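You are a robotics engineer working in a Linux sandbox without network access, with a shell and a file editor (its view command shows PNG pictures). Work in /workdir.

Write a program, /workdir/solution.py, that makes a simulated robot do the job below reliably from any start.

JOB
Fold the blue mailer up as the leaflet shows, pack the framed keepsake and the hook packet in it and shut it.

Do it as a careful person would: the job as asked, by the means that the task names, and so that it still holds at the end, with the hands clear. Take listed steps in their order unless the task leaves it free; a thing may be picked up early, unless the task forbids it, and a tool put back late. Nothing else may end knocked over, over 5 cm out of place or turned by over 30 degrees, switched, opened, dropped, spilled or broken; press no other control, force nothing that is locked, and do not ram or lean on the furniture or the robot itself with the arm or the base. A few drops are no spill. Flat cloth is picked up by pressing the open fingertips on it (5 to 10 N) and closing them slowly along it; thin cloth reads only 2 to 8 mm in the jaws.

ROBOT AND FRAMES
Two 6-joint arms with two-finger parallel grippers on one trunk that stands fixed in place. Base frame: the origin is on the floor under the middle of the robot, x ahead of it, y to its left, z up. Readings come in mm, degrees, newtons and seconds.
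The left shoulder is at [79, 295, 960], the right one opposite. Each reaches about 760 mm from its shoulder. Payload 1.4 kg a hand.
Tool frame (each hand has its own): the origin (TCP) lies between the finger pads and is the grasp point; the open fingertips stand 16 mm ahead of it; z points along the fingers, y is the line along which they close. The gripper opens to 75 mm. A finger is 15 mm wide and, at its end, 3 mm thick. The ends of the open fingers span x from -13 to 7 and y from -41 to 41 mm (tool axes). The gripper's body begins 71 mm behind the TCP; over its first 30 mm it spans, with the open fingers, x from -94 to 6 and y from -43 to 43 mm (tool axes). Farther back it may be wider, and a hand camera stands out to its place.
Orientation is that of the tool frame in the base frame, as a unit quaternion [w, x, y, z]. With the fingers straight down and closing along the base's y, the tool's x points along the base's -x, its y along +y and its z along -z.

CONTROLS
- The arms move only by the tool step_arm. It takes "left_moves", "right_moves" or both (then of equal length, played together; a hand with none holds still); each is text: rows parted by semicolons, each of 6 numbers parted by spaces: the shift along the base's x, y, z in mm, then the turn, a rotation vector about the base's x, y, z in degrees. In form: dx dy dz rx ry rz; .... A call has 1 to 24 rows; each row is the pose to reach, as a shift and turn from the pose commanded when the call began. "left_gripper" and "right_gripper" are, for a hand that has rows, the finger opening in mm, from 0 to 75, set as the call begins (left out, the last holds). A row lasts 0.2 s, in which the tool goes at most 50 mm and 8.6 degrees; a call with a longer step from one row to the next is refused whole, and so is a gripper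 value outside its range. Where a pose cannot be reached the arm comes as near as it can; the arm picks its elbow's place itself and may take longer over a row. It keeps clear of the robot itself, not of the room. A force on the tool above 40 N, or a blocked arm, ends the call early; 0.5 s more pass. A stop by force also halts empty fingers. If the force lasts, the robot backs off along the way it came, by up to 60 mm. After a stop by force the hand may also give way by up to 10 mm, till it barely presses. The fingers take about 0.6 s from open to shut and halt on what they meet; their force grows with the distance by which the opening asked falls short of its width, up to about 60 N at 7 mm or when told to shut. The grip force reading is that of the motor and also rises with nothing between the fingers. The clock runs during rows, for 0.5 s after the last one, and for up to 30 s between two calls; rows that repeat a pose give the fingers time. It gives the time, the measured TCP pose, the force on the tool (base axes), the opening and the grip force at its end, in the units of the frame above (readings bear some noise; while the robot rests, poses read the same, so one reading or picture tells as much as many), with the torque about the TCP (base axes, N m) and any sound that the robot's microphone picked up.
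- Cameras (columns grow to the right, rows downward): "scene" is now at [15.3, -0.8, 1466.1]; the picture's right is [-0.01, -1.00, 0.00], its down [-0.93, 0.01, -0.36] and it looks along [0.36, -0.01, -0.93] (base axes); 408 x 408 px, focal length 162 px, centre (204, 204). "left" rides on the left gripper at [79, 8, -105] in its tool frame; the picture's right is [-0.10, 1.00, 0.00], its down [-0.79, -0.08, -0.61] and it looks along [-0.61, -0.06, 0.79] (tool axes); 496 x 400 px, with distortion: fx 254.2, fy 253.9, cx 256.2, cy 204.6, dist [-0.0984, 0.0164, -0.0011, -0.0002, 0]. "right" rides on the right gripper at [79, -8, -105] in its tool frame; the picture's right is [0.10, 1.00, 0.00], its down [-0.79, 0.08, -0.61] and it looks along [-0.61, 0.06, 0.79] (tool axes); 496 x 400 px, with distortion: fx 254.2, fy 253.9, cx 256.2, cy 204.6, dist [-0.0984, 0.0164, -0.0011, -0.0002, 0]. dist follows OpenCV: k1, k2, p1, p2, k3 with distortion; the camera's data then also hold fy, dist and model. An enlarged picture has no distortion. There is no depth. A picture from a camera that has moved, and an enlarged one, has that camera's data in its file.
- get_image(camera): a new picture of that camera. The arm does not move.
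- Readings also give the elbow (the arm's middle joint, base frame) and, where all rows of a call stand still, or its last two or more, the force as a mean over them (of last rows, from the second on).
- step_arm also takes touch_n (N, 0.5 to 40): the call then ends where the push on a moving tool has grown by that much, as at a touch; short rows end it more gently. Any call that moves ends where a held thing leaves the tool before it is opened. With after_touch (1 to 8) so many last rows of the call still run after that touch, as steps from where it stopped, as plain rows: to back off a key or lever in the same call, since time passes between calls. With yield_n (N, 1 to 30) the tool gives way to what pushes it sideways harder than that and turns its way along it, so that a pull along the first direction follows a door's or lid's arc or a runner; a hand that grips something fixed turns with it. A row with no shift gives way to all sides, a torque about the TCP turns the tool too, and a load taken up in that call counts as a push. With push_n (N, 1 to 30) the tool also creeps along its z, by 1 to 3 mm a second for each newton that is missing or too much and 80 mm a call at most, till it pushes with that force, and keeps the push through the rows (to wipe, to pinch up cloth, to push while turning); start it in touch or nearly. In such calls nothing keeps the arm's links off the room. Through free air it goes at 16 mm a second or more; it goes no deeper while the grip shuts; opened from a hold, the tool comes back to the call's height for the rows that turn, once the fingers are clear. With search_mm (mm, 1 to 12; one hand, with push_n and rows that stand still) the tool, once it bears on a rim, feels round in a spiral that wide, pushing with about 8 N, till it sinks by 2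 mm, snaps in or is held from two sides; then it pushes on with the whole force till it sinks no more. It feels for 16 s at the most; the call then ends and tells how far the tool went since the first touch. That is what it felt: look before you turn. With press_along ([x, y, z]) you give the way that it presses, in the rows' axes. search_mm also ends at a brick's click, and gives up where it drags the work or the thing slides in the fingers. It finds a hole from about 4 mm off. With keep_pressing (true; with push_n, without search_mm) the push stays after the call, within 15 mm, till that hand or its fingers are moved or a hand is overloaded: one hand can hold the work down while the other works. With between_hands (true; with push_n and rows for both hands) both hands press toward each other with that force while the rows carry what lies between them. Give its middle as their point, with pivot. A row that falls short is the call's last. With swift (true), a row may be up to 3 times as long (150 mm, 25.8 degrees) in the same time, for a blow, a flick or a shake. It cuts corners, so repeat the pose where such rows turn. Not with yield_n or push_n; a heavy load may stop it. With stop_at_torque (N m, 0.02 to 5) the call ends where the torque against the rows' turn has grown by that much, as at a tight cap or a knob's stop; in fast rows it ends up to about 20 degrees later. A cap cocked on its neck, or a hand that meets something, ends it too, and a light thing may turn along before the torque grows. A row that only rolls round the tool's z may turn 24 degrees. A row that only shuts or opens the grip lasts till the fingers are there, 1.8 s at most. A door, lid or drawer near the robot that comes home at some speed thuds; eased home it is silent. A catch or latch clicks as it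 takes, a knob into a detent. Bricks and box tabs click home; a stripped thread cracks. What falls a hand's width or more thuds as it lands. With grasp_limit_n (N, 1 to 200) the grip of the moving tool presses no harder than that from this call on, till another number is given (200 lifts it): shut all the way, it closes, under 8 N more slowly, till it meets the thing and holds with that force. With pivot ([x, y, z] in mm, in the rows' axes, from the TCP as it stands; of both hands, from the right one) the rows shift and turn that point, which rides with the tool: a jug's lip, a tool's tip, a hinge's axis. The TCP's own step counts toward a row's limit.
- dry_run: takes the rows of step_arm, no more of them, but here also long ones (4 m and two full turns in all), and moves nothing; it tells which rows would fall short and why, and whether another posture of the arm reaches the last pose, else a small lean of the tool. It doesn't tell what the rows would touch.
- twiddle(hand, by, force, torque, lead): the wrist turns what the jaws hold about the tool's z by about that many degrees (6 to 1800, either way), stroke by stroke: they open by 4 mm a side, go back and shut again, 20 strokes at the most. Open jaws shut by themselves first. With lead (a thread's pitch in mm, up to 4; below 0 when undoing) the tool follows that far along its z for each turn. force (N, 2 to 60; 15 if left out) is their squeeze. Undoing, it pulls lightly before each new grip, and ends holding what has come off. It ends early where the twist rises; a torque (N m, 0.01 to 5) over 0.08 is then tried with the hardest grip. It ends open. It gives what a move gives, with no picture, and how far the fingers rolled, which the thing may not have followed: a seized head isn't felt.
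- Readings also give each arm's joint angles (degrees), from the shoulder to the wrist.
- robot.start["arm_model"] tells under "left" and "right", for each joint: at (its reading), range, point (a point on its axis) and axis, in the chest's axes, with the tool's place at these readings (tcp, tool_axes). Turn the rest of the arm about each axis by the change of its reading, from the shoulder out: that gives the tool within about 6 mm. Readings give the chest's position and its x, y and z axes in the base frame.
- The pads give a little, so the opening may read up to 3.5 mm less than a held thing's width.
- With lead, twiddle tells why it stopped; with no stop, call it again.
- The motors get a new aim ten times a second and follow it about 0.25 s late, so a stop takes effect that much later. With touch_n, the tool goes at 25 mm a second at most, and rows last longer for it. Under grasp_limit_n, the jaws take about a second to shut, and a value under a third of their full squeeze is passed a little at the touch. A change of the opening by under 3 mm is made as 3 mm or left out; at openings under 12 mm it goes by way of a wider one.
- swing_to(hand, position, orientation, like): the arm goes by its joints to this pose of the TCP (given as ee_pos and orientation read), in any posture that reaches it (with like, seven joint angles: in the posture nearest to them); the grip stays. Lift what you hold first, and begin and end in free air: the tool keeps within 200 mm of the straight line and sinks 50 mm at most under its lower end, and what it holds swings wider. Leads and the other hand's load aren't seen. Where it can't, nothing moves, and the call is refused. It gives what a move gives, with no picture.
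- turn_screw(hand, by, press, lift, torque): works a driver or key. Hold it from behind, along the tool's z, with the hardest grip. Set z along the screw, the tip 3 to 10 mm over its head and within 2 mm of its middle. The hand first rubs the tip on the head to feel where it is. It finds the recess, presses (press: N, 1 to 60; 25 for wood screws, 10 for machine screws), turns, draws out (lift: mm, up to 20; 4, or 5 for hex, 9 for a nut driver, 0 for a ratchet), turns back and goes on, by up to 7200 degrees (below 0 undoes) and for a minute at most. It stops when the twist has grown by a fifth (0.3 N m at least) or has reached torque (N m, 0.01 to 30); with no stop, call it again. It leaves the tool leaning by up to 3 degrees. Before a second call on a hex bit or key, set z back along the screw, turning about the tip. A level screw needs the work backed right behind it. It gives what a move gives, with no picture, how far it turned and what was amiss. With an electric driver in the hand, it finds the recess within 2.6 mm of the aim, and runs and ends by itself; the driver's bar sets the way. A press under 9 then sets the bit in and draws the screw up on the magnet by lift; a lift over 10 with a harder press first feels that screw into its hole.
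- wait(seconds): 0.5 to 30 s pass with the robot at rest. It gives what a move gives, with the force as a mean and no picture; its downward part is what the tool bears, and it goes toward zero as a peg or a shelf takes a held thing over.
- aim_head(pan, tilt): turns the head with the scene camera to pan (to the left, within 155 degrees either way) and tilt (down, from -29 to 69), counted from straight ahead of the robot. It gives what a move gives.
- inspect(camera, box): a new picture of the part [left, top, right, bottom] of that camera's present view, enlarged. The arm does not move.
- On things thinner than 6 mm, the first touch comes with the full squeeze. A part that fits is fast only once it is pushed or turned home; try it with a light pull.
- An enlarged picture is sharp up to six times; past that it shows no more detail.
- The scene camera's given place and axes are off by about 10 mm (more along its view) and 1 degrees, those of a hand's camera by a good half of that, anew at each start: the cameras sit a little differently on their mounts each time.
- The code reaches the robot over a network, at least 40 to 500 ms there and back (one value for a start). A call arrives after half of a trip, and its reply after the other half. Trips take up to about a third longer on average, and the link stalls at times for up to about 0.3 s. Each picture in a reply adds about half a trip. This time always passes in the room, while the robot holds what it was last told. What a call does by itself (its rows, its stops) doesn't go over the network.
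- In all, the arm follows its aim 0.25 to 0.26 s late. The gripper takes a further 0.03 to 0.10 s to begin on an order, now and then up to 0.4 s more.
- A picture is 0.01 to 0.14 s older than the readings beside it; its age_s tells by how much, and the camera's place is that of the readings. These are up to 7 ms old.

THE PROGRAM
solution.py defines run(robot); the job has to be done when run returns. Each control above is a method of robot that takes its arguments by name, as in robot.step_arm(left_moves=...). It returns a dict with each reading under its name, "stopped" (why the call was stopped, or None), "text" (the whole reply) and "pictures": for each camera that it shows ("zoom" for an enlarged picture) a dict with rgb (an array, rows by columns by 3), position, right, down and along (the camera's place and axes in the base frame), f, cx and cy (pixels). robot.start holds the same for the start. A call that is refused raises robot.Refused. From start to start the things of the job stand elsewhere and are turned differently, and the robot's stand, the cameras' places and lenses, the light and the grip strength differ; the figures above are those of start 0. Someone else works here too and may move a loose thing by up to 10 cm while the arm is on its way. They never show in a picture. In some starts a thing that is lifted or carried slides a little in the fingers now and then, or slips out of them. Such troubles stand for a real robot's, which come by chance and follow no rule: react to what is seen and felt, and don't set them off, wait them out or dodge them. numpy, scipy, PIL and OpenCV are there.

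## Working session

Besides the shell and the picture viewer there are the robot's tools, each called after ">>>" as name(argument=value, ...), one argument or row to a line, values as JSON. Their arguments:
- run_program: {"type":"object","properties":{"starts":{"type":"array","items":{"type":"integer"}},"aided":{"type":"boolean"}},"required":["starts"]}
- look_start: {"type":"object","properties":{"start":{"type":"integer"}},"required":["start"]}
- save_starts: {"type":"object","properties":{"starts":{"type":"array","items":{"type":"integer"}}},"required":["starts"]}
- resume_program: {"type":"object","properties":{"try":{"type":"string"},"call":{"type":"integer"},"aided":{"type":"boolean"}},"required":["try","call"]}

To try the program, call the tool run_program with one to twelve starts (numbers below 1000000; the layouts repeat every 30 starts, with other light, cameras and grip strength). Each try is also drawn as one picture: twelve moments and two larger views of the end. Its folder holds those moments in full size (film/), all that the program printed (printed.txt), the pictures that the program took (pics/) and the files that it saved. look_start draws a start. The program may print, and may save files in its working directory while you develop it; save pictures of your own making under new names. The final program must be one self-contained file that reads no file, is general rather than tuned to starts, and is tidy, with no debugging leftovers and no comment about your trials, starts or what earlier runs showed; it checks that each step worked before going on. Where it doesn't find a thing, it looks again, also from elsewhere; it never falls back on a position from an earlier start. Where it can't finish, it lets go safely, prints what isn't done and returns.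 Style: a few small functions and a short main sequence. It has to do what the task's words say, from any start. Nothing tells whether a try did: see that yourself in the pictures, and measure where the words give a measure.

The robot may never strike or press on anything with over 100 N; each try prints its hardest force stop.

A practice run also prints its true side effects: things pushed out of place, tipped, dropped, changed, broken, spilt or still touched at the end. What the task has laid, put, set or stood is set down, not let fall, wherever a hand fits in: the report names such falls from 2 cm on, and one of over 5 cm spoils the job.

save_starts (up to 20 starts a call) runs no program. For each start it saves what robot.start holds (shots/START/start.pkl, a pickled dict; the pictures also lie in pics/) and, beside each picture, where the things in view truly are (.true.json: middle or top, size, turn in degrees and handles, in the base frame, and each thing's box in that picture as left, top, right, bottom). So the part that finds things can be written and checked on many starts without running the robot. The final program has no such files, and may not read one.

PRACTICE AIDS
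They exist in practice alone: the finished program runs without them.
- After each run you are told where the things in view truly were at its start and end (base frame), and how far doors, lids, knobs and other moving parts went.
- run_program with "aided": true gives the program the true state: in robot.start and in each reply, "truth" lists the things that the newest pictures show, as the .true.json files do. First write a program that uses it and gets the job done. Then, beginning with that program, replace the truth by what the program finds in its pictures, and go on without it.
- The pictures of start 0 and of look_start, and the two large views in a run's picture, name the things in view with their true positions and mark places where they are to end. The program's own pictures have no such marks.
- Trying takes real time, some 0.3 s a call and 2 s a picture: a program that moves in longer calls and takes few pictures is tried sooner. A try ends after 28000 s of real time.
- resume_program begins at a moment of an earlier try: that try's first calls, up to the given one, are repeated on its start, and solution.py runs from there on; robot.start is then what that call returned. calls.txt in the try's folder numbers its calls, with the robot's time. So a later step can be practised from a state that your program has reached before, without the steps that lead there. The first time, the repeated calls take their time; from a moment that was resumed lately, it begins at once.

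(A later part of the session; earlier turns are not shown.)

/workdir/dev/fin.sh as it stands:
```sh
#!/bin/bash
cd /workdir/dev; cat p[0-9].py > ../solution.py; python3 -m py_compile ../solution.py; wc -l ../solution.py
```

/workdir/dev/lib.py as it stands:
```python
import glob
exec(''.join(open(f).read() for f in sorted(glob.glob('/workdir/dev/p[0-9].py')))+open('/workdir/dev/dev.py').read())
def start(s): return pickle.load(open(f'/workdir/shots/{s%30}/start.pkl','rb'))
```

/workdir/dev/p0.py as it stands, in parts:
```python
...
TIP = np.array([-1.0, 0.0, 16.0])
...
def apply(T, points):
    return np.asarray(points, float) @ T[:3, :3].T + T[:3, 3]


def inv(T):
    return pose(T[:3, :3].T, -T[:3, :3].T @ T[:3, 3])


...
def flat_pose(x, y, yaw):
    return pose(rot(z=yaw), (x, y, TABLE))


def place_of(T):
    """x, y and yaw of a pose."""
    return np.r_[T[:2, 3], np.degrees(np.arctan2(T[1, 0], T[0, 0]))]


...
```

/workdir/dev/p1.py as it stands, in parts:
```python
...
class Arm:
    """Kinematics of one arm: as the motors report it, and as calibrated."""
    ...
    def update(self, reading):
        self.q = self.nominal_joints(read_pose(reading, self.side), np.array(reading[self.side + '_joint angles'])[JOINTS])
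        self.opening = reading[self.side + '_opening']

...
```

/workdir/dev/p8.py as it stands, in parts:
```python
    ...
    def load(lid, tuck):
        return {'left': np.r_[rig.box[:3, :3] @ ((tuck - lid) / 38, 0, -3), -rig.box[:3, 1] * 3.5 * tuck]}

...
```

```bash
cd /workdir/dev && ./fin.sh && sed -n '/== creasing/,$p' ../runs/077_start295/out.txt | cut -c1-190 | head -30; cat > tools/sl.py <<'EOF'
exec(open('/workdir/dev/lib.py').read())
# per shut_lid: lid/tuck/opening over the squeezing stages
full = sys.argv[1] == '-v'
for d in sorted(sum([glob.glob('/workdir/runs/'+g) for g in sys.argv[1+full:]],[])):
    log=pickle.load(open(d+'/log.pkl','rb')); states,_=pickle.load(open(d+'/states.pkl','rb'))
    for i,(n,name,kw,r,arms) in enumerate(log):
        if name=='wait' and kw['seconds']==15:
            steps=[x for x in log[max(0,i-26):i] if x[1]=='step_arm' and 'left_moves' in x[2] and not x[3]['stopped']][-14:]
            out=[]
            for n2,_,kw2,r2,_ in (steps if full else steps[3:10]):
                st,ad,_,true,things=pickle.loads(states[n2])
                a=Arm.__new__(Arm); a.__dict__.update(ad['left']); Bi=inv(st['box'])
                e=apply(Bi@a.true(),TIP)-apply(Bi@a.goal,TIP); m=things['blue mailer']
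                b=place_of(Bi@flat_pose(*m['centre'][:2],m['yaw']+90)@st['gauge'])
                b_=Arm.__new__(Arm); b_.__dict__.update(ad['right']); er=apply(Bi@b_.true(),TIP)-apply(Bi@b_.goal,TIP)
                if full: print('  ',n2,'L%d T%d F%d o%d'%(true['lid'],true['tuck'],true['front'],r2['left_opening']),'e',np.round(e),'p',np.round(Bi[:3,:3]@a.push[:3],1),'box',np.round(b),'r',np.round(er))
                out.append('%d/%d(%d)'%(true['lid'],true['tuck'],b[0]))
            true=pickle.loads(states[n])[3]
            print(d.split('runs/')[1],n,' '.join(out),'->',round(true['lid']),round(true['tuck']))
EOF
python3 tools/sl.py '077*' '073*' '063*' '062*'
```

```text
1648 ../solution.py
== creasing the tuck flap 535
#547 pinch 2.2 | d(-3 1 0) T=3 lw=96 | l [ 58.    1.8 201.5] e[ 0.5 -0.3 -0.8] F[4 2 2] o2
#552 held | d(1 3 -1) B=86 L=-10 T=96 | l [ 85.3   0.4 175.9] e[ 0.7 -1.7  1.1] F[-5  0  4] o2 p[ 3  0 -3] | r [ -14.3 -100.9   62.5] e[-2.3 -0.9 -1.5] F[-2 -3 11] o0 p[ 0  0 -9]
#561 look bad 0.013 at [402  83   1] moved [ 2.7  2.4 -0.8] err [ 2.5 -1.4  0.4] | L=3(+2) T=55(-1)
#561 look bad 0.032 at [402  83   1] moved [ 2.8  2.3 -0.9] err [ 2.6 -1.5  0.3] | L=8(+8) T=17(-39)
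== shutting the lid 561
#595 held | d(15 3 -6) F=91 B=91? L=87 T=32 | l [-63.3   7.5  62.8] e[-3.4  8.3  3.3] F[-3 -1 22] o74 p[  1   0 -13] | r [-11.2 -97.1  63. ] e[ 0.8  2.9 -1. ] F[-2 -3 10] o0 p[ 0  0 -9]
#602 held | d(15 3 -6) L=55? T=45?
#604 look bad 0.000 at [418  85  -5] moved [16.   1.5 -6.2] err [ 1.5 -1.4  0.2] | L=57(+2) T=52(+7)
#608 look bad 0.000 at [415  82  -5] moved [-3.2 -2.7  0. ] err [-1.6 -4.2  0.3] | L=52(-3) T=52(+7)
== shutting the lid 610
#641 held | d(3 4 -1) L=87 T=34 | l [-65.7   7.1  63.1] e[-5.8  7.9  3.6] F[-2 -1 22] o74 p[  1   0 -13] | r [ -13.9 -100.5   62. ] e[-1.9 -0.5 -2. ] F[-2 -4 12] o0 p[ 0  0 -9]
#648 held | d(3 4 -1) L=55? T=45?
#650 look bad 0.000 at [424  87  -7] moved [ 5.2  2.6 -1.6] err [ 2.  -1.4 -0.4] | L=57(+2) T=58(+12)
#654 look bad 0.000 at [420  85  -7] moved [-3.2 -2.8  0.1] err [-1.2 -4.1 -0.3] | L=55(+0) T=58(+12)
== shutting the lid 656
#687 held | d(12 3 -6) L=87 T=32 | l [-67.    5.9  63.3] e[-7.1  6.7  3.8] F[-4 -1 21] o74 p[  1   0 -13] | r [-11.  -99.2  62.7] e[ 1.   0.8 -1.3] F[-1 -4 11] o0 p[ 0  0 -9]
#694 held | d(12 3 -6) L=55? T=45?
#696 look bad 0.000 at [437  86 -13] moved [13.9  0.9 -6. ] err [ 1.9 -1.9 -0.4] | L=57(+2) T=51(+6)
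#700 look bad 0.000 at [431  84 -14] moved [-5.5 -3.8 -0.6] err [-3.6 -5.6 -1. ] | L=61(+6) T=51(+6)
== shutting the lid 702
#733 held | d(11 5 -6) L=87 T=33 | l [-68.3   4.7  63.6] e[-8.4  5.5  4.1] F[-3 -1 21] o74 p[  1   0 -13] | r [-11.9 -97.6  62.6] e[ 0.1  2.4 -1.4] F[-1 -3 12] o0 p[ 0  0 -9]
#740 held | d(11 5 -6) L=55? T=45?
#742 look bad 0.001 at [450  86 -18] moved [12.5  2.2 -5.4] err [ 1.7 -2.3  0.2] | L=57(+2?) T=50(+5)
#746 look bad 0.000 at [445  79 -19] moved [-3.  -7.8 -0.3] err [ -1.2 -10.1  -0.1] | L=56(+1)
The job is not done; it failed at: shutting the lid
real 2369 s
062_start217 564 66/114(-1) 71/114(-1) 76/100(-1) 80/98(-1) 83/95(-1) 91/88(-1) 91/88(-1) -> 92 88
062_start218 597 52/115(1) 55/120(1) 60/120(1) 64/120(1) 68/120(1) 68/120(1) 69/119(1) -> 81 98
062_start218 628 71/101(-1) 71/101(-1) 71/101(-1) 71/101(-1) 71/101(-1) 71/101(-1) 71/101(-1) -> 92 88
062_start222 680 53/113(-1) 55/123(-1) 60/123(-1) 65/122(-1) 70/121(-1) 75/100(0) 81/97(0) -> 92 88
062_start223 509 52/108(0) 56/113(0) 61/112(0) 67/112(0) 73/111(0) 75/100(0) 78/98(0) -> 92 88
062_start224 596 51/115(-2) 55/120(-2) 60/120(-2) 66/119(-2) 71/118(-2) 76/100(-1) 80/97(-2) -> 92 88
062_start226 578 55/100(-1) 58/107(-1) 63/104(3) 69/104(3) 73/101(5) 76/100(5) 79/98(5) -> 92 88
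062_start227 522 51/115(3) 56/120(3) 61/119(3) 66/119(3) 71/118(3) 76/100(3) 79/98(3) -> 92 88
062_start228 595 50/117(-2) 53/121(-2) 58/120(-2) 63/120(-2) 69/119(-2) 74/101(-2) 79/98(-2) -> 92 88
062_start230 628 52/106(-2) 56/112(-2) 60/113(-2) 66/113(-2) 71/112(-2) 74/101(-2) 77/99(-2) -> 92 88
062_start232 567 51/115(-7) 55/120(-7) 58/126(-7) 63/126(-7) 69/124(-7) 75/100(-7) 79/98(-7) -> 92 88
062_start233 513 50/114(-1) 55/120(-1) 61/120(-1) 66/120(-1) 71/119(-1) 76/100(0) 80/98(0) -> 92 88
063_start241 630 51/111(3) 55/117(4) 60/117(4) 66/116(4) 71/116(4) 74/101(4) 79/98(4) -> 92 88
063_start242 588 52/115(0) 56/119(0) 61/119(0) 66/118(0) 72/117(0) 76/100(0) 80/97(0) -> 92 88
063_start243 593 51/112(-1) 56/117(-1) 60/115(-1) 65/113(-1) 71/113(-1) 74/101(0) 78/99(0) -> 92 88
063_start245 610 50/117(-2) 54/122(-2) 58/121(-2) 64/120(-2) 69/120(-2) 75/100(-2) 78/98(-2) -> 92 88
063_start246 530 51/109(-1) 51/121(-1) 56/121(-1) 62/120(-1) 67/120(-1) 71/102(0) 77/99(-1) -> 92 88
063_start248 568 49/118(-1) 55/122(-1) 60/122(-1) 65/121(-1) 70/120(-1) 76/100(-1) 80/97(-1) -> 92 88
063_start249 600 51/113(-2) 55/118(-2) 60/118(-2) 65/117(-2) 70/116(-2) 77/100(-1) 79/98(-1) -> 92 88
063_start251 623 51/115(0) 55/117(0) 60/116(0) 65/115(0) 71/115(0) 75/100(0) 79/98(0) -> 92 88
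063_start252 697 51/118(-3) 54/124(-3) 59/123(-3) 64/122(-3) 69/122(-3) 75/104(-2) 78/98(-2) -> 91 88
063_start263 500 45/120(-1) 49/125(-1) 54/125(-1) 59/124(-1) 65/123(-1) 73/101(-1) 78/99(-1) -> 92 88
063_start264 545 53/112(-4) 56/118(-4) 61/117(-4) 67/117(-4) 72/116(-2) 75/100(-1) 79/98(-1) -> 92 88
073_start282 650 47/125(-3) 50/128(-3) 54/127(-3) 60/126(-3) 65/126(-3) 74/102(-3) 79/98(-3) -> 92 88
077_start295 595 58/95(0) 63/92(5) 67/91(5) 71/88(10) 74/85(14) 82/56(14) 84/56(14) -> 87 32
077_start295 641 72/52(0) 74/52(1) 79/52(1) 85/52(1) 87/45(3) 83/51(3) 85/51(3) -> 87 34
077_start295 687 67/70(11) 69/70(12) 73/70(12) 78/69(12) 81/68(12) 84/56(12) 85/55(12) -> 87 32
077_start295 733 68/78(7) 71/74(10) 71/74(10) 76/74(10) 80/73(10) 84/56(10) 85/54(10) -> 87 33
```

```bash
cd /workdir/dev && sed -i 's/\[-14:\]/[-18:]/; s/steps\[3:10\]/steps[7:14]/; s/i-26/i-30/' tools/sl.py && python3 tools/sl.py -v '077*' | sed -E 's/ +/ /g; s/\. / /g; s/\.\]/]/g' | awk 'NR<=14 || (NR>=20 && NR<=31)'; python3 tools/sl.py -v '063_start249' | sed -E 's/ +/ /g; s/\. / /g; s/\.\]/]/g' | head -13;  python3 tools/sl.py -v '062_start226' | sed -E 's/ +/ /g; s/\. / /g; s/\.\]/]/g' | head -13; grep calib ../runs/077_start295/out.txt | cut -c1-200
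```

```text
 577 L2 T78 F89 o55 e [-2 1 1] p [ 0.8 0 -2.8] box [-3 1 -0] r [-4 -3 -2]
 578 L7 T85 F89 o55 e [3 1 1] p [ 1.3 -0 -3.1] box [-3 1 -0] r [-4 -3 -2]
 579 L17 T91 F89 o55 e [ 4 -0 3] p [ 1.6 -0.1 -3.3] box [-3 1 -0] r [-4 -3 -2]
 580 L30 T91 F89 o56 e [-0 -0 0] p [ 1.8 -0.1 -3.7] box [-3 1 -0] r [-4 -3 -2]
 581 L41 T91 F89 o56 e [-1 1 -1] p [ 2.4 -0.1 -3.5] box [-3 1 -0] r [-4 -3 -2]
 582 L50 T91 F89 o56 e [-1 0 -0] p [ 2.9 -0.2 -3.2] box [-3 1 -0] r [-4 -3 -2]
 583 L53 T93 F89 o47 e [ 0 1 -2] p [ 3.3 -0.2 -3.3] box [ 1 2 -1] r [-3 -2 -2]
 584 L58 T95 F89 o42 e [-3 1 -3] p [ 3.2 -0.2 -3 ] box [ 1 3 -1] r [-3 -2 -2]
 585 L63 T92 F89 o38 e [-3 3 -3] p [ 3.4 -0.2 -2.8] box [ 6 4 -2] r [-1 1 -1]
 586 L67 T91 F89 o38 e [-3 2 -3] p [ 3.7 -0.2 -2.2] box [ 6 4 -2] r [-1 1 -1]
 587 L71 T88 F89 o38 e [3 2 1] p [ 4 -0.2 -1.6] box [11 3 -4] r [ 0 2 -1]
 588 L74 T85 F89 o38 e [4 1 3] p [ 3.9 -0.3 -1.3] box [15 3 -6] r [ 0 3 -1]
 589 L82 T56 F89 o47 e [-7 4 -8] p [-1 -0 -3.9] box [15 3 -6] r [ 0 3 -1]
 590 L84 T56 F89 o58 e [-9 7 -8] p [-0.8 -0 -3.9] box [15 3 -6] r [ 0 3 -1]
 623 L60 T52 F90 o56 e [5 2 1] p [ 2.9 0 -1.3] box [-2 2 -0] r [-3 -3 -2]
 624 L63 T52 F90 o56 e [4 1 1] p [ 2.7 -0.1 -1.5] box [-2 2 -0] r [-3 -3 -2]
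 625 L64 T52 F90 o56 e [ 3 1 -1] p [ 2.5 -0.2 -1.6] box [-2 2 -0] r [-3 -3 -2]
 626 L64 T52 F90 o56 e [ 2 1 -0] p [ 2.2 -0.3 -1.1] box [-2 2 -0] r [-4 -3 -2]
 627 L64 T52 F90 o56 e [2 1 1] p [ 2.1 -0.3 -0.9] box [-2 2 -0] r [-4 -3 -2]
 628 L65 T52 F90 o56 e [1 1 1] p [ 1.9 -0.4 -1 ] box [-2 2 -0] r [-4 -3 -2]
 629 L67 T52 F90 o47 e [ 4 -1 2] p [ 2.2 -0.4 -1.1] box [ 0 3 -0] r [-3 -2 -2]
 630 L72 T52 F90 o43 e [-0 0 -1] p [ 1.8 -0.4 -1.3] box [ 0 3 -0] r [-3 -2 -2]
 631 L74 T52 F90 o39 e [-3 1 0] p [ 1.6 -0.4 -1 ] box [ 1 3 -1] r [-3 -2 -2]
 632 L79 T52 F90 o39 e [-3 1 -1] p [ 2.2 -0.4 -1.5] box [ 1 3 -1] r [-3 -2 -2]
 633 L85 T52 F90 o39 e [-1 1 -2] p [ 2.7 -0.4 -1.4] box [ 1 3 -1] r [-3 -2 -2]
 634 L87 T45 F90 o39 e [ 2 -5 5] p [ 2.8 -0.5 -1 ] box [ 3 4 -1] r [-2 -1 -2]
 570 L1 T81 F90 o56 e [0 1 1] p [ 0.7 -0 -2.2] box [-3 0 -0] r [-3 -2 -1]
 571 L7 T89 F90 o56 e [ 3 1 -1] p [ 0.9 -0 -2.6] box [-3 0 -0] r [-3 -2 -1]
 572 L14 T95 F90 o56 e [8 1 2] p [ 1 -0.1 -2.5] box [-3 0 -0] r [-3 -2 -1]
 573 L26 T97 F90 o56 e [3 0 0] p [ 0.7 -0.1 -2.7] box [-3 0 -0] r [-3 -2 -1]
 574 L33 T96 F90 o56 e [2 1 3] p [ 0.8 -0.2 -2.5] box [-3 0 -0] r [-3 -2 -1]
 575 L40 T100 F90 o55 e [2 1 3] p [ 1.2 -0.2 -3.1] box [-3 0 -0] r [-3 -2 -1]
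 576 L45 T109 F90 o46 e [6 1 2] p [ 1.4 -0.3 -4 ] box [-3 0 -0] r [-3 -2 -1]
 581 L51 T113 F90 o42 e [ 2 1 -1] p [ 1.3 -0.4 -4.3] box [-3 0 -0] r [-3 -2 -1]
 586 L55 T118 F90 o38 e [-0 1 -3] p [ 0.8 -0.4 -3.8] box [-3 0 -0] r [-3 -1 -1]
 591 L60 T118 F90 o38 e [-0 1 -3] p [ 0.5 -0.4 -2.6] box [-3 1 -0] r [-3 -1 -0]
 592 L65 T117 F90 o38 e [-0 2 -1] p [ 0.3 -0.4 -1.4] box [-3 1 -0] r [-3 -1 -0]
 593 L70 T116 F90 o38 e [-1 2 0] p [ 0.4 -0.4 -0.9] box [-3 1 -0] r [-3 -1 -0]
 594 L77 T100 F90 o47 e [-3 3 -5] p [-1 0 -3.9] box [-2 1 -0] r [-2 -1 -0]
 560 L2 T80 F89 o55 e [ 2 -1 1] p [ 0.7 0 -2.2] box [-3 0 0] r [-2 -1 2]
 561 L7 T86 F89 o55 e [ 4 -2 1] p [ 0.7 0 -2.4] box [-3 0 0] r [-2 -1 2]
 562 L15 T92 F89 o55 e [ 8 -1 4] p [ 0.8 0.1 -2.5] box [-3 0 0] r [-2 -1 2]
 563 L29 T93 F89 o55 e [ 0 -0 -0] p [ 0.6 0.1 -3 ] box [-3 0 0] r [-2 -1 2]
 564 L39 T92 F89 o55 e [-1 1 -1] p [ 1 0.1 -2.7] box [-3 0 0] r [-2 -1 2]
 565 L47 T92 F89 o55 e [-2 1 -1] p [ 1.5 0.1 -2.4] box [-3 0 0] r [-2 -1 2]
 566 L50 T98 F89 o46 e [-0 1 -1] p [ 2.1 0 -2.5] box [-2 1 0] r [-2 -1 2]
 567 L55 T100 F89 o42 e [-3 2 -3] p [ 2.6 0 -2.7] box [-2 1 0] r [-2 -1 2]
 568 L58 T107 F89 o37 e [-6 2 -3] p [ 2.8 -0 -2.4] box [-2 1 0] r [-2 -1 2]
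 569 L63 T104 F89 o37 e [-1 3 -2] p [ 3.5 -0.1 -2.2] box [ 3 2 -1] r [1 2 2]
 570 L69 T104 F89 o37 e [-1 4 -1] p [ 3.7 -0.2 -1.8] box [ 3 2 -1] r [1 2 2]
 571 L73 T101 F89 o40 e [ 2 4 -0] p [ 3.9 -0.3 -1.4] box [ 6 2 -2] r [2 2 2]
 572 L76 T100 F89 o48 e [-1 -1 -4] p [-1 0 -3.9] box [ 6 2 -2] r [2 2 2]
calibration share 0.79 64 [438.6 156.5   7.4] [-1.   1.2 -3.   6.6  0.3 -4.9] [ 0.4 -1.8  0.6  0.5 -0.3 -5.7]
```

```bash
cd /workdir; md5sum solution.py dev/bak/final_b.py; wc -l solution.py; cat dev/p8*.py
```

```text
b547ffa4d7f9bf642cb679cfe4034d82  solution.py
b547ffa4d7f9bf642cb679cfe4034d82  dev/bak/final_b.py
1648 solution.py


# ---------------------------------------------------------------- packing

GOODS = {'framed keepsake': (88, 58, 17), 'hook packet': (70, 44, 17)}
BOARD, PICK_PITCH = 6, 27


def good_mask(view, name):
    """1 where a view has the colours of one of the goods; and where it has those of their wooden board."""
    red, blue, _ = tints(view)
    yellow = blue < np.minimum(-0.38, -2.2 * red - 0.08)
    mask = yellow if name == 'hook packet' else (blue > 0.08) & (red > -0.33)
    mask = cv2.morphologyEx(mask.astype(np.uint8), cv2.MORPH_OPEN, np.ones((3, 3)))
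    closed = cv2.morphologyEx(mask, cv2.MORPH_CLOSE, np.ones((5, 5)))
    holes = ndimage.label(closed == 0)[0]
    small = np.bincount(holes.ravel())[holes] < 0.03 * mask.size
    return (closed | small).astype(np.float32), ((red > 0.06) & (blue < -0.06) & ~yellow).astype(np.float32)


def find_good(view, name, low, high, hidden=0):
    """Pose of the underside of one of the goods, its length along x, sought between two corners; or None."""
    size, (mask, wood), low = np.array(GOODS[name]), good_mask(view, name), np.subtract(low, 70)
    above = view.from_above((2 * mask - 1) * (1 - hidden), low, np.add(high, 70) - low, 0.5, TABLE + 13)
    grid, best = np.moveaxis(np.mgrid[-70:70:2, -70:70:2], 0, 2), (0.4, None)
    for yaw in range(0, 180, 6):
        outside = (np.abs(grid @ rot(z=yaw)[:2, :2]) - size[:2] / 2).max(2)
        inner, ring = outside < 0, (outside > 8) & (outside < 18)
        pattern = np.float32(inner / inner.sum() - ring / ring.sum()) / 2
        _, score, _, (column, row) = cv2.minMaxLoc(cv2.matchTemplate(above, pattern, cv2.TM_CCORR))
        if score > best[0]:
            best = (score, np.array([*(low + 70 + 2 * np.array([row, column])), yaw]))
    if best[1] is None:
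        return None

    def outline(place, height, margin=0, levels=(0, size[2])):
        corners = np.array(np.meshgrid(*[(-half - margin, half + margin) for half in size[:2] / 2], levels)).reshape(3, -1).T
        pixels = view.project(apply(raised(flat_pose(*place), height), corners))
        hull = cv2.convexHull(np.round(pixels * 16).astype(np.int32))
        return cv2.fillConvexPoly(np.zeros(mask.shape, np.uint8), hull, 255, cv2.LINE_AA, 4) / np.float32(255)

    around = outline(best[1], 3, 22) - outline(best[1], 3, 6)
    height = BOARD * ((wood * around).sum() > 0.25 * around.sum())

    def cost(place):
        """The top has to have the colours; the sides, which lie in shade, may have them."""
        return ((0.4 * outline(place, height, levels=size[2:]) * (1 - mask) - outline(place, height) * mask) * (1 - hidden)).sum()

    fit = minimize(cost, best[1], method='Nelder-Mead',
                   options={'initial_simplex': best[1] + np.vstack([(0, 0, 0), 5 * np.eye(3)]), 'xatol': 0.3, 'fatol': 5})
    return raised(flat_pose(*fit.x), height)


def locate(rig, name):
    """Find one of the goods with the scene camera: first anywhere in reach, then in a close view."""
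    for low, high in (((rig.edge, -470), (720, 260)), ((rig.edge, -620), (850, 550))):
        view = head_view(rig, [(*low, TABLE), (*high, TABLE), (low[0], high[1], TABLE)])
        found = find_good(view, name, low, high, arm_mask(rig, view))
        if found is not None:
            view = head_view(rig, found[:3, 3], 170)
            found = find_good(view, name, found[:2, 3] - 25, found[:2, 3] + 25, arm_mask(rig, view))
        if found is not None:
            return found
    return None


def is_packed(rig, found):
    return found is not None and (np.abs(place_of(inv(rig.box) @ found)[:2]) < (48, 84)).all()


def clearance(rig, T):
    """How far a hand's camera, body and fingers stay from the mailer's walls and upright lid."""
    points = apply(inv(rig.box) @ T, [(87, 0, -115)] + [(x, y, z) for x, z in ((-60, -70), (0, -70), (0, 0)) for y in (-35, 35)])
    blocks = (((0, 0, 0), (63, 105, 64)), ((62, 0, 0), (4, 144, 238)))
    return min(np.linalg.norm(np.maximum(np.abs(points - middle) - half, 0), axis=1).min() for middle, half in blocks) - 25


def clears_body(rig, side, way):
    """Whether the robot tells that an arm can swing to these poses, and a little nearer, without meeting its body."""
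    arm = rig.arms[side]
    joints = [arm.joints_for(pose(p=(-10, 0, 0)) @ T, READY) for T in way]
    poses = [arm.chain(q)[0] for q in [*np.linspace(arm.q, joints[0], 8)[1:-1], *joints]]
    return 'body' not in rig.call('dry_run', **{side + '_moves': arm.rows(poses)})['text']


def lean_of(T):
    return np.degrees(np.arccos(-T[2, 2]))


def grasp_pose(rig, found):
    """The right hand's pose for taking a thing across its width, from the end that suits the arm and clears the mailer."""
    def miss(T):
        return sum(gap(arm.true(arm.joints_for(T, READY)), T))

    def cost(T):
        q = arm.joints_for(T, READY)
        near_limits = -min(np.minimum(q - arm.low, arm.high - q)[3:].min(), 40)
        in_the_way = clearance(rig, T) < 20 or apply(T, (87, 0, -115))[0] < 185
        return 10 * miss(T) + near_limits + 150 * in_the_way - 6 * lean_of(T)

    arm = rig.arms['right']
    poses = [found @ pose(R, (-(7 + 0.4 * less) * cosd(yaw), 0, 6) - R @ TIP)
             for yaw in (0, 180) for less in (0, 7, 14) for R in [hand(yaw, 0, PICK_PITCH - less)]]
    least = min(map(miss, poses))
    poses = sorted((T for T in poses if miss(T) < least + 10), key=lambda T: cost(T) + cost(raised(T, 50)))
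    return next((T for T in poses if clears_body(rig, 'right', [raised(T, 110), raised(T, 40), T])), min(poses, key=lean_of))


def pick(rig, name, found):
    """Hover over one of the goods until the hand's camera shows it between the fingers, then take it."""
    rig.move(grip={'right': 75}, grasp_limit_n=200)
    grasp = grasp_pose(rig, found)
    come(rig, 'right', raised(grasp, 110))
    for _ in range(3):
        rig.move(right=raised(grasp, 34))
        rig.settle('right', within=2)
        view = hand_view(rig, 'right')
        now = find_good(view, name, found[:2, 3] - 30, found[:2, 3] + 30)
        if now is None:
            break
        u, v, turn = place_of(inv(found) @ now)
        turn = (turn + 90) % 180 - 90
        if abs(turn) > 25:
            break
        step = found @ pose(rot(z=turn), (u, v, now[2, 3] - found[2, 3])) @ inv(found)
        found, grasp = step @ found, step @ grasp
        if abs(u) < 15 and abs(v) < 8 and abs(turn) < 7:
            rig.move(right=[raised(grasp, 22), grasp], pace=10, hold=1)
            if (rig.arms['right'].true() - grasp)[2, 3] > 16:
                raise Mishap(f'the fingers did not get down beside the {name}')
            rig.move(grip={'right': 0}, grasp_limit_n=20, hold=7)
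            if -7 < rig.arms['right'].opening - GOODS[name][1] < 7:
                rig.taken_at = grasp
                return
            rig.move(grip={'right': 75}, grasp_limit_n=200, hold=3)
            break
    raise Mishap(f'the {name} is no longer where it was')


def put_in(rig, name, found, slot):
    """Carry one of the goods low over the table, lift it over the side wall and set it down at a slot (u, v, height)."""
    def go(way, **options):
        rig.move(right=way, carrying=True, **options)
        if arm.opening < 15:
            rig.taken_at = None
            raise Mishap(f'the {name} slipped out of the fingers')

    def at(u, v, height, yaw=0):
        return tool(rig, (u - shy, v, height + 6), hand(yaw, 0, pitch))

    def round_by(v):
        corners = np.array([start, (start[0], min(start[1], v), *start[2:]), (-12, v, 38, 0), (-12, -190, 38, 0)])
        return [at(*(a + t * (b - a))) for a, b in zip(corners, corners[1:]) if (a != b).any() for t in np.linspace(0.125, 1, 8)]

    arm = rig.arms['right']
    pick(rig, name, found)
    pitch = lean_of(arm.goal)
    shy = 1.3 * (PICK_PITCH - pitch)   # a steeper hand has to stay farther from the upright lid
    go(raised(arm.goal, 4))
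    held = inv(rig.box) @ arm.goal
    start = np.r_[apply(held, TIP)[:2] + (shy, 0), 38, place_of(held @ pose(DOWN))[2]]
    go(at(*start))
    go(min(map(round_by, range(-190, -360, -20)), key=lambda way: sum(max(0, 22 - clearance(rig, T)) for T in way)))
    try:
        confirm(rig)
    except Mishap:
        look(rig, {}, hands_away=False)
        if (np.abs(place_of(rig.box) - (410, 100, 0)) > (75, 160, 14)).any():
            raise
    over = 102   # clears the wall even if the thing hangs askew in the fingers
    go([at(-12, -180, over), at(-8, slot[1], over), at(*slot[:2], 62), at(*slot[:2], slot[2] + 16)])
    rig.settle('right', within=2)
    confirm(rig, within=16)
    go(at(*slot[:2], slot[2] - 2), pace=6, hold=1)
    rig.move(grip={'right': min(arm.opening + 11, 75)}, grasp_limit_n=200, hold=2)
    rig.taken_at = None
    rig.move(right=[at(*slot[:2], slot[2] + 30), at(-12, slot[1], 95), aside(rig, 'right')])


def free_slot(rig, name, others):
    """Where to set one of the goods in the mailer: beside those that are in it, or else on top of them."""
    for v in (32, -32) if name == 'framed keepsake' else (-39, 39):
        for other, found in others.items():
            u0, v0, turn = place_of(inv(rig.box) @ found)
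            if abs(v - v0) < np.abs((sind(turn), cosd(turn))) @ GOODS[other][:2] / 2 + GOODS[name][1] / 2 + 9:
                break
        else:
            return 0, v, CARD
    return np.clip(u0, -8, 4), np.clip(v0, -32, 32), CARD + GOODS[other][2]


# ---------------------------------------------------------------- shutting

SPRING = 3.2   # N mm per degree of the lid's and the tuck flap's creases


def fold_wing(rig, side):
    """Sweep a wing round with one finger, the lid giving way a little, and squeeze it toward the lid."""
    def at(before, beyond, opening=66):
        """One finger so far before the lid's face and beyond its edge; the other one stays behind the lid."""
        place = on_panel(rig, 'lid', (188, s * (92 + beyond), before))
        return tool(rig, place, hand(-90 * s, 0, 62), (-8, -s * opening / 2, 16))

    s, rest, holder = SIDES[side], rig.angles[f'{side} wing'], rig.arms[OTHER[side]]
    rig.move(grip={side: 66}, grasp_limit_n=200)
    grab_front(rig, holder.side, 25)
    look(rig, {}, hands_away=False)
    come(rig, side, raised(at(-24, 130), 30))
    rig.move(**{side: at(-24, 36)})
    rig.settle(side, within=2)
    crease = apply(rig.box, on_panel(rig, 'lid', (188, s * 92, 0)))
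    in_hand = apply(inv(holder.true()), crease)
    for angle, give in ((8, 14), (13, 19), (23, 21), (46, 17), (60, 13), (74, 9), (86, 4), (98, 1), (114, 0), (130, 0)):
        load, dragged = np.clip((angle - rest) / 13, 0, 1), np.clip(apply(holder.true(), in_hand) - crease, -12, 12) * (1.25, 1, 0)
        force = rig.box[:3, :3] @ (-cosd(angle), -s * sind(angle), 0) * load * (0.6 + angle / 50)
        T = pose(p=dragged) @ at(41 * sind(angle) + give * load, 36 * cosd(angle) - 4 * sind(angle))
        rig.move(pace=10, rows=2, ease=False, push={side: force}, **{side: T})
    for opening, beyond in ((38, -30), (26, -33), (14 if rest < 80 else 12.5, -35)):
        rig.move(grip={side: opening}, pace=10, rows=3, **{side: at(opening - CARD / 2, beyond, opening)})
    rig.call('wait', seconds=10)
    rig.move(grip={side: 70}, hold=2, **{side: at(62, -10, 70)})
    rig.move(**{side: [at(62, 60, 70), raised(at(40, 130), 30)]})
    let_go_front(rig, holder.side)


def hold_rim(rig):
    """Pin the mailer by the top of its right wall."""
    on_rim = tool(rig, (-12, -100, 64), hand(0, 30, 22))
    come(rig, 'right')
    rig.move(right=[raised(on_rim, 60), raised(on_rim, 10)], grip={'right': 0}, grasp_limit_n=200)
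    rig.settle('right')
    confirm(rig)
    rig.move(right=on_rim, pace=5, push={'right': (0, 0, -4)})
    rig.move(right=on_rim, push={'right': (0, 0, -9)})


def crease_tuck(rig, peak=110):
    """Pinch the tuck flap and bend it over until its crease keeps a set."""
    def at(lid, tuck, out=0):
        along = np.array([cosd(50), sind(50), 0])
        R = np.array([np.cross((0, 0, 1), along), (0, 0, -1), -along]).T
        return panel_frames(rig.box, {**rig.angles, 'lid': lid, 'tuck': tuck})['tuck'] @ pose(R, (272, 15, 0) + out * along)

    def load(lid, tuck):
        return {'left': np.r_[rig.box[:3, :3] @ ((tuck - lid) / 38, 0, -3), -rig.box[:3, 1] * 3.5 * tuck]}

    lid, tuck, leftward = rig.angles['lid'], rig.angles['tuck'], pose(p=rig.box[:3, 1] * 90)
    rig.move(grip={'left': 60}, grasp_limit_n=200)
    come(rig, 'left', leftward @ at(lid, tuck, 70))
    hold_rim(rig)
    rig.move(left=[at(lid, tuck, 60), at(lid, tuck)])
    rig.settle('left', within=2)
    pinch(rig, 'left')
    for stage in ((0, 35), (-5, 70), (-14, 96), (-21, peak)):
        if stage[1] > tuck:
            rig.move(left=at(*stage), push=load(*stage), pace=12)
    rig.call('wait', seconds=10)
    rig.move(left=[at(-8, 92), at(8, 70)])
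    rig.move(grip={'left': 45}, hold=2)
    rig.move(left=[at(8, 70, 70), leftward @ at(8, 70, 70)])
    stand_back(rig, 'right')


def shut_lid(rig):
    """Push the lid over by its tuck flap, squeeze the flap in behind the front wall, then press the lid home."""
    def inward(angle):
        return rig.box[:3, :3] @ (-cosd(angle), 0, -sind(angle))

    def at(tip, lean, finger):
        return tool(rig, tip, rot(y=-lean) @ hand(-90, 0, 15), CORNER + (0, finger, 0))

    def on_lid(lid):
        return on_panel(rig, 'lid', (242.5 - far, 5, -CARD / 2), lid=lid)

    def moment(angle, rest):
        return SPRING * min(angle - rest, 0.34 * angle + 8.6)

    def astride(lid, tuck, opening=None):
        """One fingertip on the flap and, unless an opening is given, the other on the lid; neither has to slide."""
        lid, tuck = max(lid, first), max(tuck, rest)
        tip = on_panel(rig, 'tuck', (242.5 + near, 5, -CARD / 2), lid=lid, tuck=tuck)
        across, on_tuck = on_lid(lid) - tip, moment(tuck, rest) / near
        lower = inward(lid + tuck - 90) / (120 * sind(tuck)) if opening else inward(lid) / (120 - far)
        force = on_tuck * inward(lid + tuck) + (moment(lid, first) - on_tuck * (near + 120 * cosd(tuck))) * lower
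        opening = opening or np.linalg.norm(across)
        return at(tip, max(np.degrees(np.arctan2(across[2], across[0])), -3), -opening / 2), opening, force

    def press(lid, opening, lean, force):
        return at(on_lid(lid), lean, opening / 2), opening, force * inward(lid)

    if rig.box[0, 3] < rig.edge + 55:
        raise GiveUp('shutting the lid, with the mailer too near the edge of the table')
    rest, first, near, far = rig.angles['tuck'], rig.angles['lid'], 32, 36
    tucked = first > 70
    start, opening, _ = press(first, 75, 0, 0) if tucked else astride(first, rest, 56)
    rig.move(grip={'left': opening}, grasp_limit_n=200)
    come(rig, 'left', pose(p=rig.box[:3, :3] @ (-60, 110, 55)) @ start)
    hold_rim(rig)
    rig.move(left=[pose(p=rig.box[:3, :3] @ (-40, 40, 50)) @ start, raised(start, 30), raised(start, 9)])
    rig.settle('left', within=2)
    if not tucked:
        lowering = [astride(*stage, 56) for stage in ((0, 82), (11, 85), (22, 88), (32, 90), (42, 92), (50, 94))]
        squeezing = [astride(*stage) for stage in ((52, 98), (54, 107), (56, 115), (61, 116), (67, 116), (73, 114))]
        rig.force_through('left', lowering + squeezing, most=4, pace=8)
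        rig.force_through('left', [press(76, 48, 28, 4), press(79, 58, 16, 4), press(83, 75, 6, 4)], most=0, pace=8)
    rig.force_through('left', [press(88, 75, 2, 6), press(92, 75, 0, 9), press(94, 75, 0, 13)], most=0, pace=8)
    rig.call('wait', seconds=15)
    stand_back(rig, 'left')
    stand_back(rig, 'right')
    rig.call('wait', seconds=10)


def lid_is_shut(rig):
    """From above a lid that is ajar looks shut, so see it from the side with the left hand's camera."""
    if rig.angles['lid'] < 25:
        return False
    come(rig, 'left', tool(rig, (0, 195, 135), hand(-90, 0, 56)))
    rig.call('wait', seconds=0.5)
    view = hand_view(rig, 'left')
    fingers = np.zeros(view.rgb.shape[:2], np.uint8)
    fingers[int(view.project(apply(rig.arms['left'].true(), (7, 38, 16)))[1]) - 6:] = 1
    rig.angles = fit_mailer(view, fingers, rig.box, rig.angles, {'lid': (20, 93)})[1]
    park(rig, 'left')
    return rig.angles['lid'] > 86
```

```bash
cd /workdir; cat dev/p9*.py; cat dev/p5*.py; ls dev dev/tools 2>/dev/null | head -150
```

```text
# ---------------------------------------------------------------- the job

BLANK_PLACE, WORK_PLACE, BOX_PLACE = (385, 90), (395, 90), (400, 60)


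def both(*names):
    return [f'{side} {name}' for side in SIDES for name in names]


def position(rig, ideal):
    """Bring the mailer to where both arms can work on it."""
    target, standing = best_place(rig, ideal), rig.angles['front'] > 60
    for _ in range(4):
        off = np.abs(place_of(rig.box) - place_of(target))
        if (off < ((12, 22, 4) if standing else (16, 28, 9))).all() and rig.box[0, 3] > rig.edge + 78:
            return
        try:
            (carry if standing else slide)(rig, target)
            rig.box = target
        except Mishap as mishap:
            print('Trying again:', mishap)
            withdraw(rig)
        look(rig, {})


def achieve(rig, what, step, done, free, *outcomes, place=WORK_PLACE, tries=4):
    """Repeat a step, looking at the mailer after each go, until it is done."""
    for _ in range(tries):
        if done():
            return
        if place:
            position(rig, place)
        try:
            step(rig)
        except Mishap as mishap:
            print('Trying again:', mishap)
            withdraw(rig)
        look(rig, free() if callable(free) else free, *outcomes)
    if not done():
        raise GiveUp(what)


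def folded(rig, least, *names):
    return lambda: min(rig.angles[name] for name in names) >= least


def get_ready(rig):
    """Calibrate on the blank and slide it into place; if that is far off, calibrate there again."""
    for _ in range(2):
        calibrate(rig)
        survey(rig)
        found = rig.box
        position(rig, BLANK_PLACE)
        if gap(found, rig.box)[0] < 60:
            return


def fold_walls(rig):
    def front(rig):
        (prise_front if rig.angles['front'] < 18 else raise_front)(rig)

    ears = both('front ear', 'back ear')
    achieve(rig, 'raising the front wall', front, folded(rig, 77, 'front'), creases('front'), {'front': 25}, {'front': 84},
            place=BLANK_PLACE, tries=7)
    achieve(rig, 'raising the back wall', raise_back, folded(rig, 80, 'back'), creases('back', 'front', 'lid', *ears), {'back': 84},
            place=BLANK_PLACE)
    for side in ('right', 'left'):
        pair = [name for name in ears if side in name]
        achieve(rig, f'folding the {side} ears in', lambda rig: fold_ears(rig, side), folded(rig, EAR_IN, *pair),
                creases('back', 'front', *pair), dict.fromkeys(pair, 86))


def fold_sides(rig):
    achieve(rig, 'raising the side walls', bend_sides, folded(rig, 15, *both('outer')), creases('back', 'front', *both('outer')),
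            dict.fromkeys(both('outer'), 22))
    for side in ('right', 'left'):
        chain, clicks = [f'{side} {name}' for name in ('outer', 'rim', 'inner')], rig.clicks + 2
        achieve(rig, f'locking the {side} wall', lambda rig: lock_side(rig, side, clicks), lambda: rig.clicks >= clicks,
                lambda: creases('lid') if rig.clicks >= clicks else creases('back', 'front', *chain), dict(zip(chain, (88, 60, 80))), tries=3)


def pack(rig):
    packed = {}

    def pack_next(rig):
        survey(rig)
        position(rig, WORK_PLACE)
        found = {name: locate(rig, name) for name in GOODS}
        packed.update({name: T for name, T in found.items() if is_packed(rig, T)})
        for name, T in found.items():
            if T is not None and not is_packed(rig, T):
                packed.pop(name, None)
                return put_in(rig, name, T, free_slot(rig, name, packed))

    achieve(rig, 'packing the goods', pack_next, lambda: len(packed) == len(GOODS), creases('lid'), place=None, tries=9)


def close(rig):
    survey(rig)
    for side in ('right', 'left'):
        wing = f'{side} wing'
        achieve(rig, f'folding the {wing} in', lambda rig: fold_wing(rig, side), folded(rig, 87, wing), creases('lid', 'tuck', wing),
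                {wing: 93}, place=BOX_PLACE)
    achieve(rig, 'creasing the tuck flap', crease_tuck, folded(rig, 45, 'tuck'), creases('lid', 'tuck'), {'tuck': 62}, place=BOX_PLACE)
    achieve(rig, 'shutting the lid', shut_lid, lambda: lid_is_shut(rig), {'lid': (-10, 92), 'tuck': (50, 95)}, {'lid': 90, 'tuck': 90},
            {'lid': 48, 'tuck': 70}, place=None)


def run(robot):
    rig = Rig(robot)
    try:
        get_ready(rig)
        fold_walls(rig)
        fold_sides(rig)
        pack(rig)
        close(rig)
    except (GiveUp, robot.Refused) as reason:
        print('The job is not done; it failed at:', reason)
        withdraw(rig)


# ---------------------------------------------------------------- basic moves

CORNER = np.array([5.0, 0.0, 16.0])   # the fingertips' foremost corner when the hand leans toward its camera
READY = np.array([0, 60, 90, 50, 90, 0.0])
OTHER = {'left': 'right', 'right': 'left'}


def hand(yaw=0.0, roll=0.0, pitch=0.0):
    """Fingers down, then leaned back by pitch and to the right by roll, then turned by yaw."""
    return rot(z=yaw) @ rot(x=roll) @ rot(y=-pitch) @ DOWN


def tool(rig, place, R, point=TIP):
    """The tool pose with one of its points at a place in the mailer's frame."""
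    return rig.box @ pose(R, np.asarray(place, float) - R @ point)


def raised(T, height):
    return pose(p=(0, 0, height)) @ T


def on_panel(rig, name, point, **angles):
    """A point of the flat blank, where it now is in the mailer's frame."""
    return apply(panel_frames(np.eye(4), {**rig.angles, **angles})[name], point)


def aside(rig, side):
    """A tool pose well clear of the mailer, beside it."""
    s = SIDES[side]
    return tool(rig, (-10, 240 * s, 170), hand(0, -s * 25, 15))


def come(rig, side, T=None):
    """Swing a hand to a pose in free air, by default beside the mailer."""
    rig.swing(**{side: rig.arms[side].joints_for(aside(rig, side) if T is None else T, READY)})


def hold_down(rig, side, place, R, force, opening):
    """Press the fingertips on the mailer's floor and leave them there."""
    on = tool(rig, (*place, CARD), R, CORNER)
    come(rig, side)
    rig.move(grip={side: opening}, pace=40, grasp_limit_n=200, **{side: [raised(on, 120), raised(on, 12)]})
    rig.settle(side, within=2)
    confirm(rig)
    rig.move(push={side: (0, 0, -4)}, pace=6, **{side: on})
    rig.move(push={side: (0, 0, -force)}, rows=4, **{side: on})


def hold_floor(rig, side):
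    hold_down(rig, side, (-14, 42 * SIDES[side]), hand(-22 * SIDES[side], -6 * SIDES[side], 26), 25, 0)


def relax(rig, side):
    """Take the pressure off a hand, where it is."""
    arm = rig.arms[side]
    rig.move(rows=4, **{side: arm.goal if gap(arm.true(), arm.goal)[0] < 10 else arm.true()})


def stand_back(rig, side):
    relax(rig, side)
    rig.move(pace=30, **{side: [raised(rig.arms[side].goal, height) for height in (10, 120)]})
    rig.move(pace=40, **{side: aside(rig, side)})


def pinch(rig, side):
    """Shut the fingers on a single layer of card."""
    rig.move(grip={side: 0}, push={side: rig.arms[side].push}, grasp_limit_n=200, hold=4)
    if not 0.8 < rig.arms[side].opening < 5:
        raise Mishap(f'the {side} hand did not get hold of the card')


def withdraw(rig):
    """Put back what is held, take off all pressure, let go of any card and draw both hands back the way they came."""
    if rig.taken_at is not None:
        goal, back, rig.taken_at = rig.arms['right'].goal, rig.taken_at, None
        rig.move(right=[raised(goal, TABLE + 105 - goal[2, 3]), raised(back, 80), back])
        rig.move(grip={'right': 75}, grasp_limit_n=200, hold=3)
    for side, arm in rig.arms.items():
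        if arm.push.any():
            relax(rig, side)
    for side, arm in rig.arms.items():
        if np.linalg.norm(apply(inv(rig.box), arm.goal[:3, 3])[:2]) < 400 or arm.goal[2, 3] < TABLE + 100:
            rig.move(grip={side: min(arm.opening + 20, 75)}, grasp_limit_n=200, hold=2)
            back = arm.goal @ pose(p=(0, 0, -45))
            rig.move(**{side: [back, raised(back, max(0, TABLE + 130 - back[2, 3]))]})


def slide(rig, target):
    """Drag the flat blank to a pose with a fingertip of each hand on its side panels."""
    def at(box, side):
        s = SIDES[side]
        return pose(R := hand(-48 * s, 0, 28), apply(box, (0, 134 * s, CARD)) - R @ CORNER)

    beyond = between(rig.box, target, 1.12)
    rig.swing(**{side: arm.joints_for(raised(at(rig.box, side), 110), READY) for side, arm in rig.arms.items()})
    rig.move(grip=dict.fromkeys(SIDES, 0), grasp_limit_n=200, **{side: raised(at(rig.box, side), 14) for side in SIDES})
    confirm(rig)
    rig.move(push=dict.fromkeys(SIDES, (0, 0, -4)), pace=6, **{side: at(rig.box, side) for side in SIDES})
    rig.move(push=dict.fromkeys(SIDES, (0, 0, -9)), rows=3, **{side: at(rig.box, side) for side in SIDES})
    ways = {side: (at(beyond, side) - at(rig.box, side))[:3, 3] for side in SIDES}
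    pull = {side: 4.5 * way / max(np.linalg.norm(way), 10) + (0, 0, -9) for side, way in ways.items()}
    for shares in ([0.1], [0.4, 0.7, 1]):
        rig.move(push=pull, pace=12, **{side: [at(between(rig.box, beyond, t), side) for t in shares] for side in SIDES})
    rig.move(rows=3, **{side: at(beyond, side) for side in SIDES})
    rig.move(pace=30, **{side: [raised(at(beyond, side), height) for height in (10, 120)] for side in SIDES})
dev:
bak
base.py
c.sh
cal.py
cal2.py
cal3.py
dev.py
e1.py
e10.py
e11.py
e12.py
e13.py
e14.py
e15.py
e16.py
e17.py
e18.py
e19.py
e2.py
e20.py
e21.py
e22.py
e23.py
e24.py
e25.py
e3.py
e30.py
e31.py
e4.py
e40.py
e41.py
e42.py
e43.py
e44.py
e45.py
e46.py
e5.py
e6.py
e7.py
e70.py
e71.py
e8.py
e9.py
fin.sh
fr.py
geo.py
kin.py
last.sh
lg.sh
lib.py
mk.sh
model.py
mont.py
p0.py
p1.py
p2.py
p3.py
p4.py
p5.py
p6.py
p7.py
p8.py
p9.py
plan.py
search.py
sub.py
sum.sh
tools

dev/tools:
a.py
calls.py
e.py
ends.py
fric.py
g1.py
g2.py
g3.py
g4.py
g5.py
hp.py
j1.py
j2.py
j3.py
j4.py
k1.py
k2.py
k3.py
k4.py
l1.py
pr.py
q.py
rf.py
s1.py
s2.py
s3.py
s4.py
sl.py
t1.py
t10.py
t2.py
t3.py
t4.py
t5.py
t6.py
t7.py
t8.py
t9.py
v1.py
v2.py
w1.py
w2.py
w3.py
```

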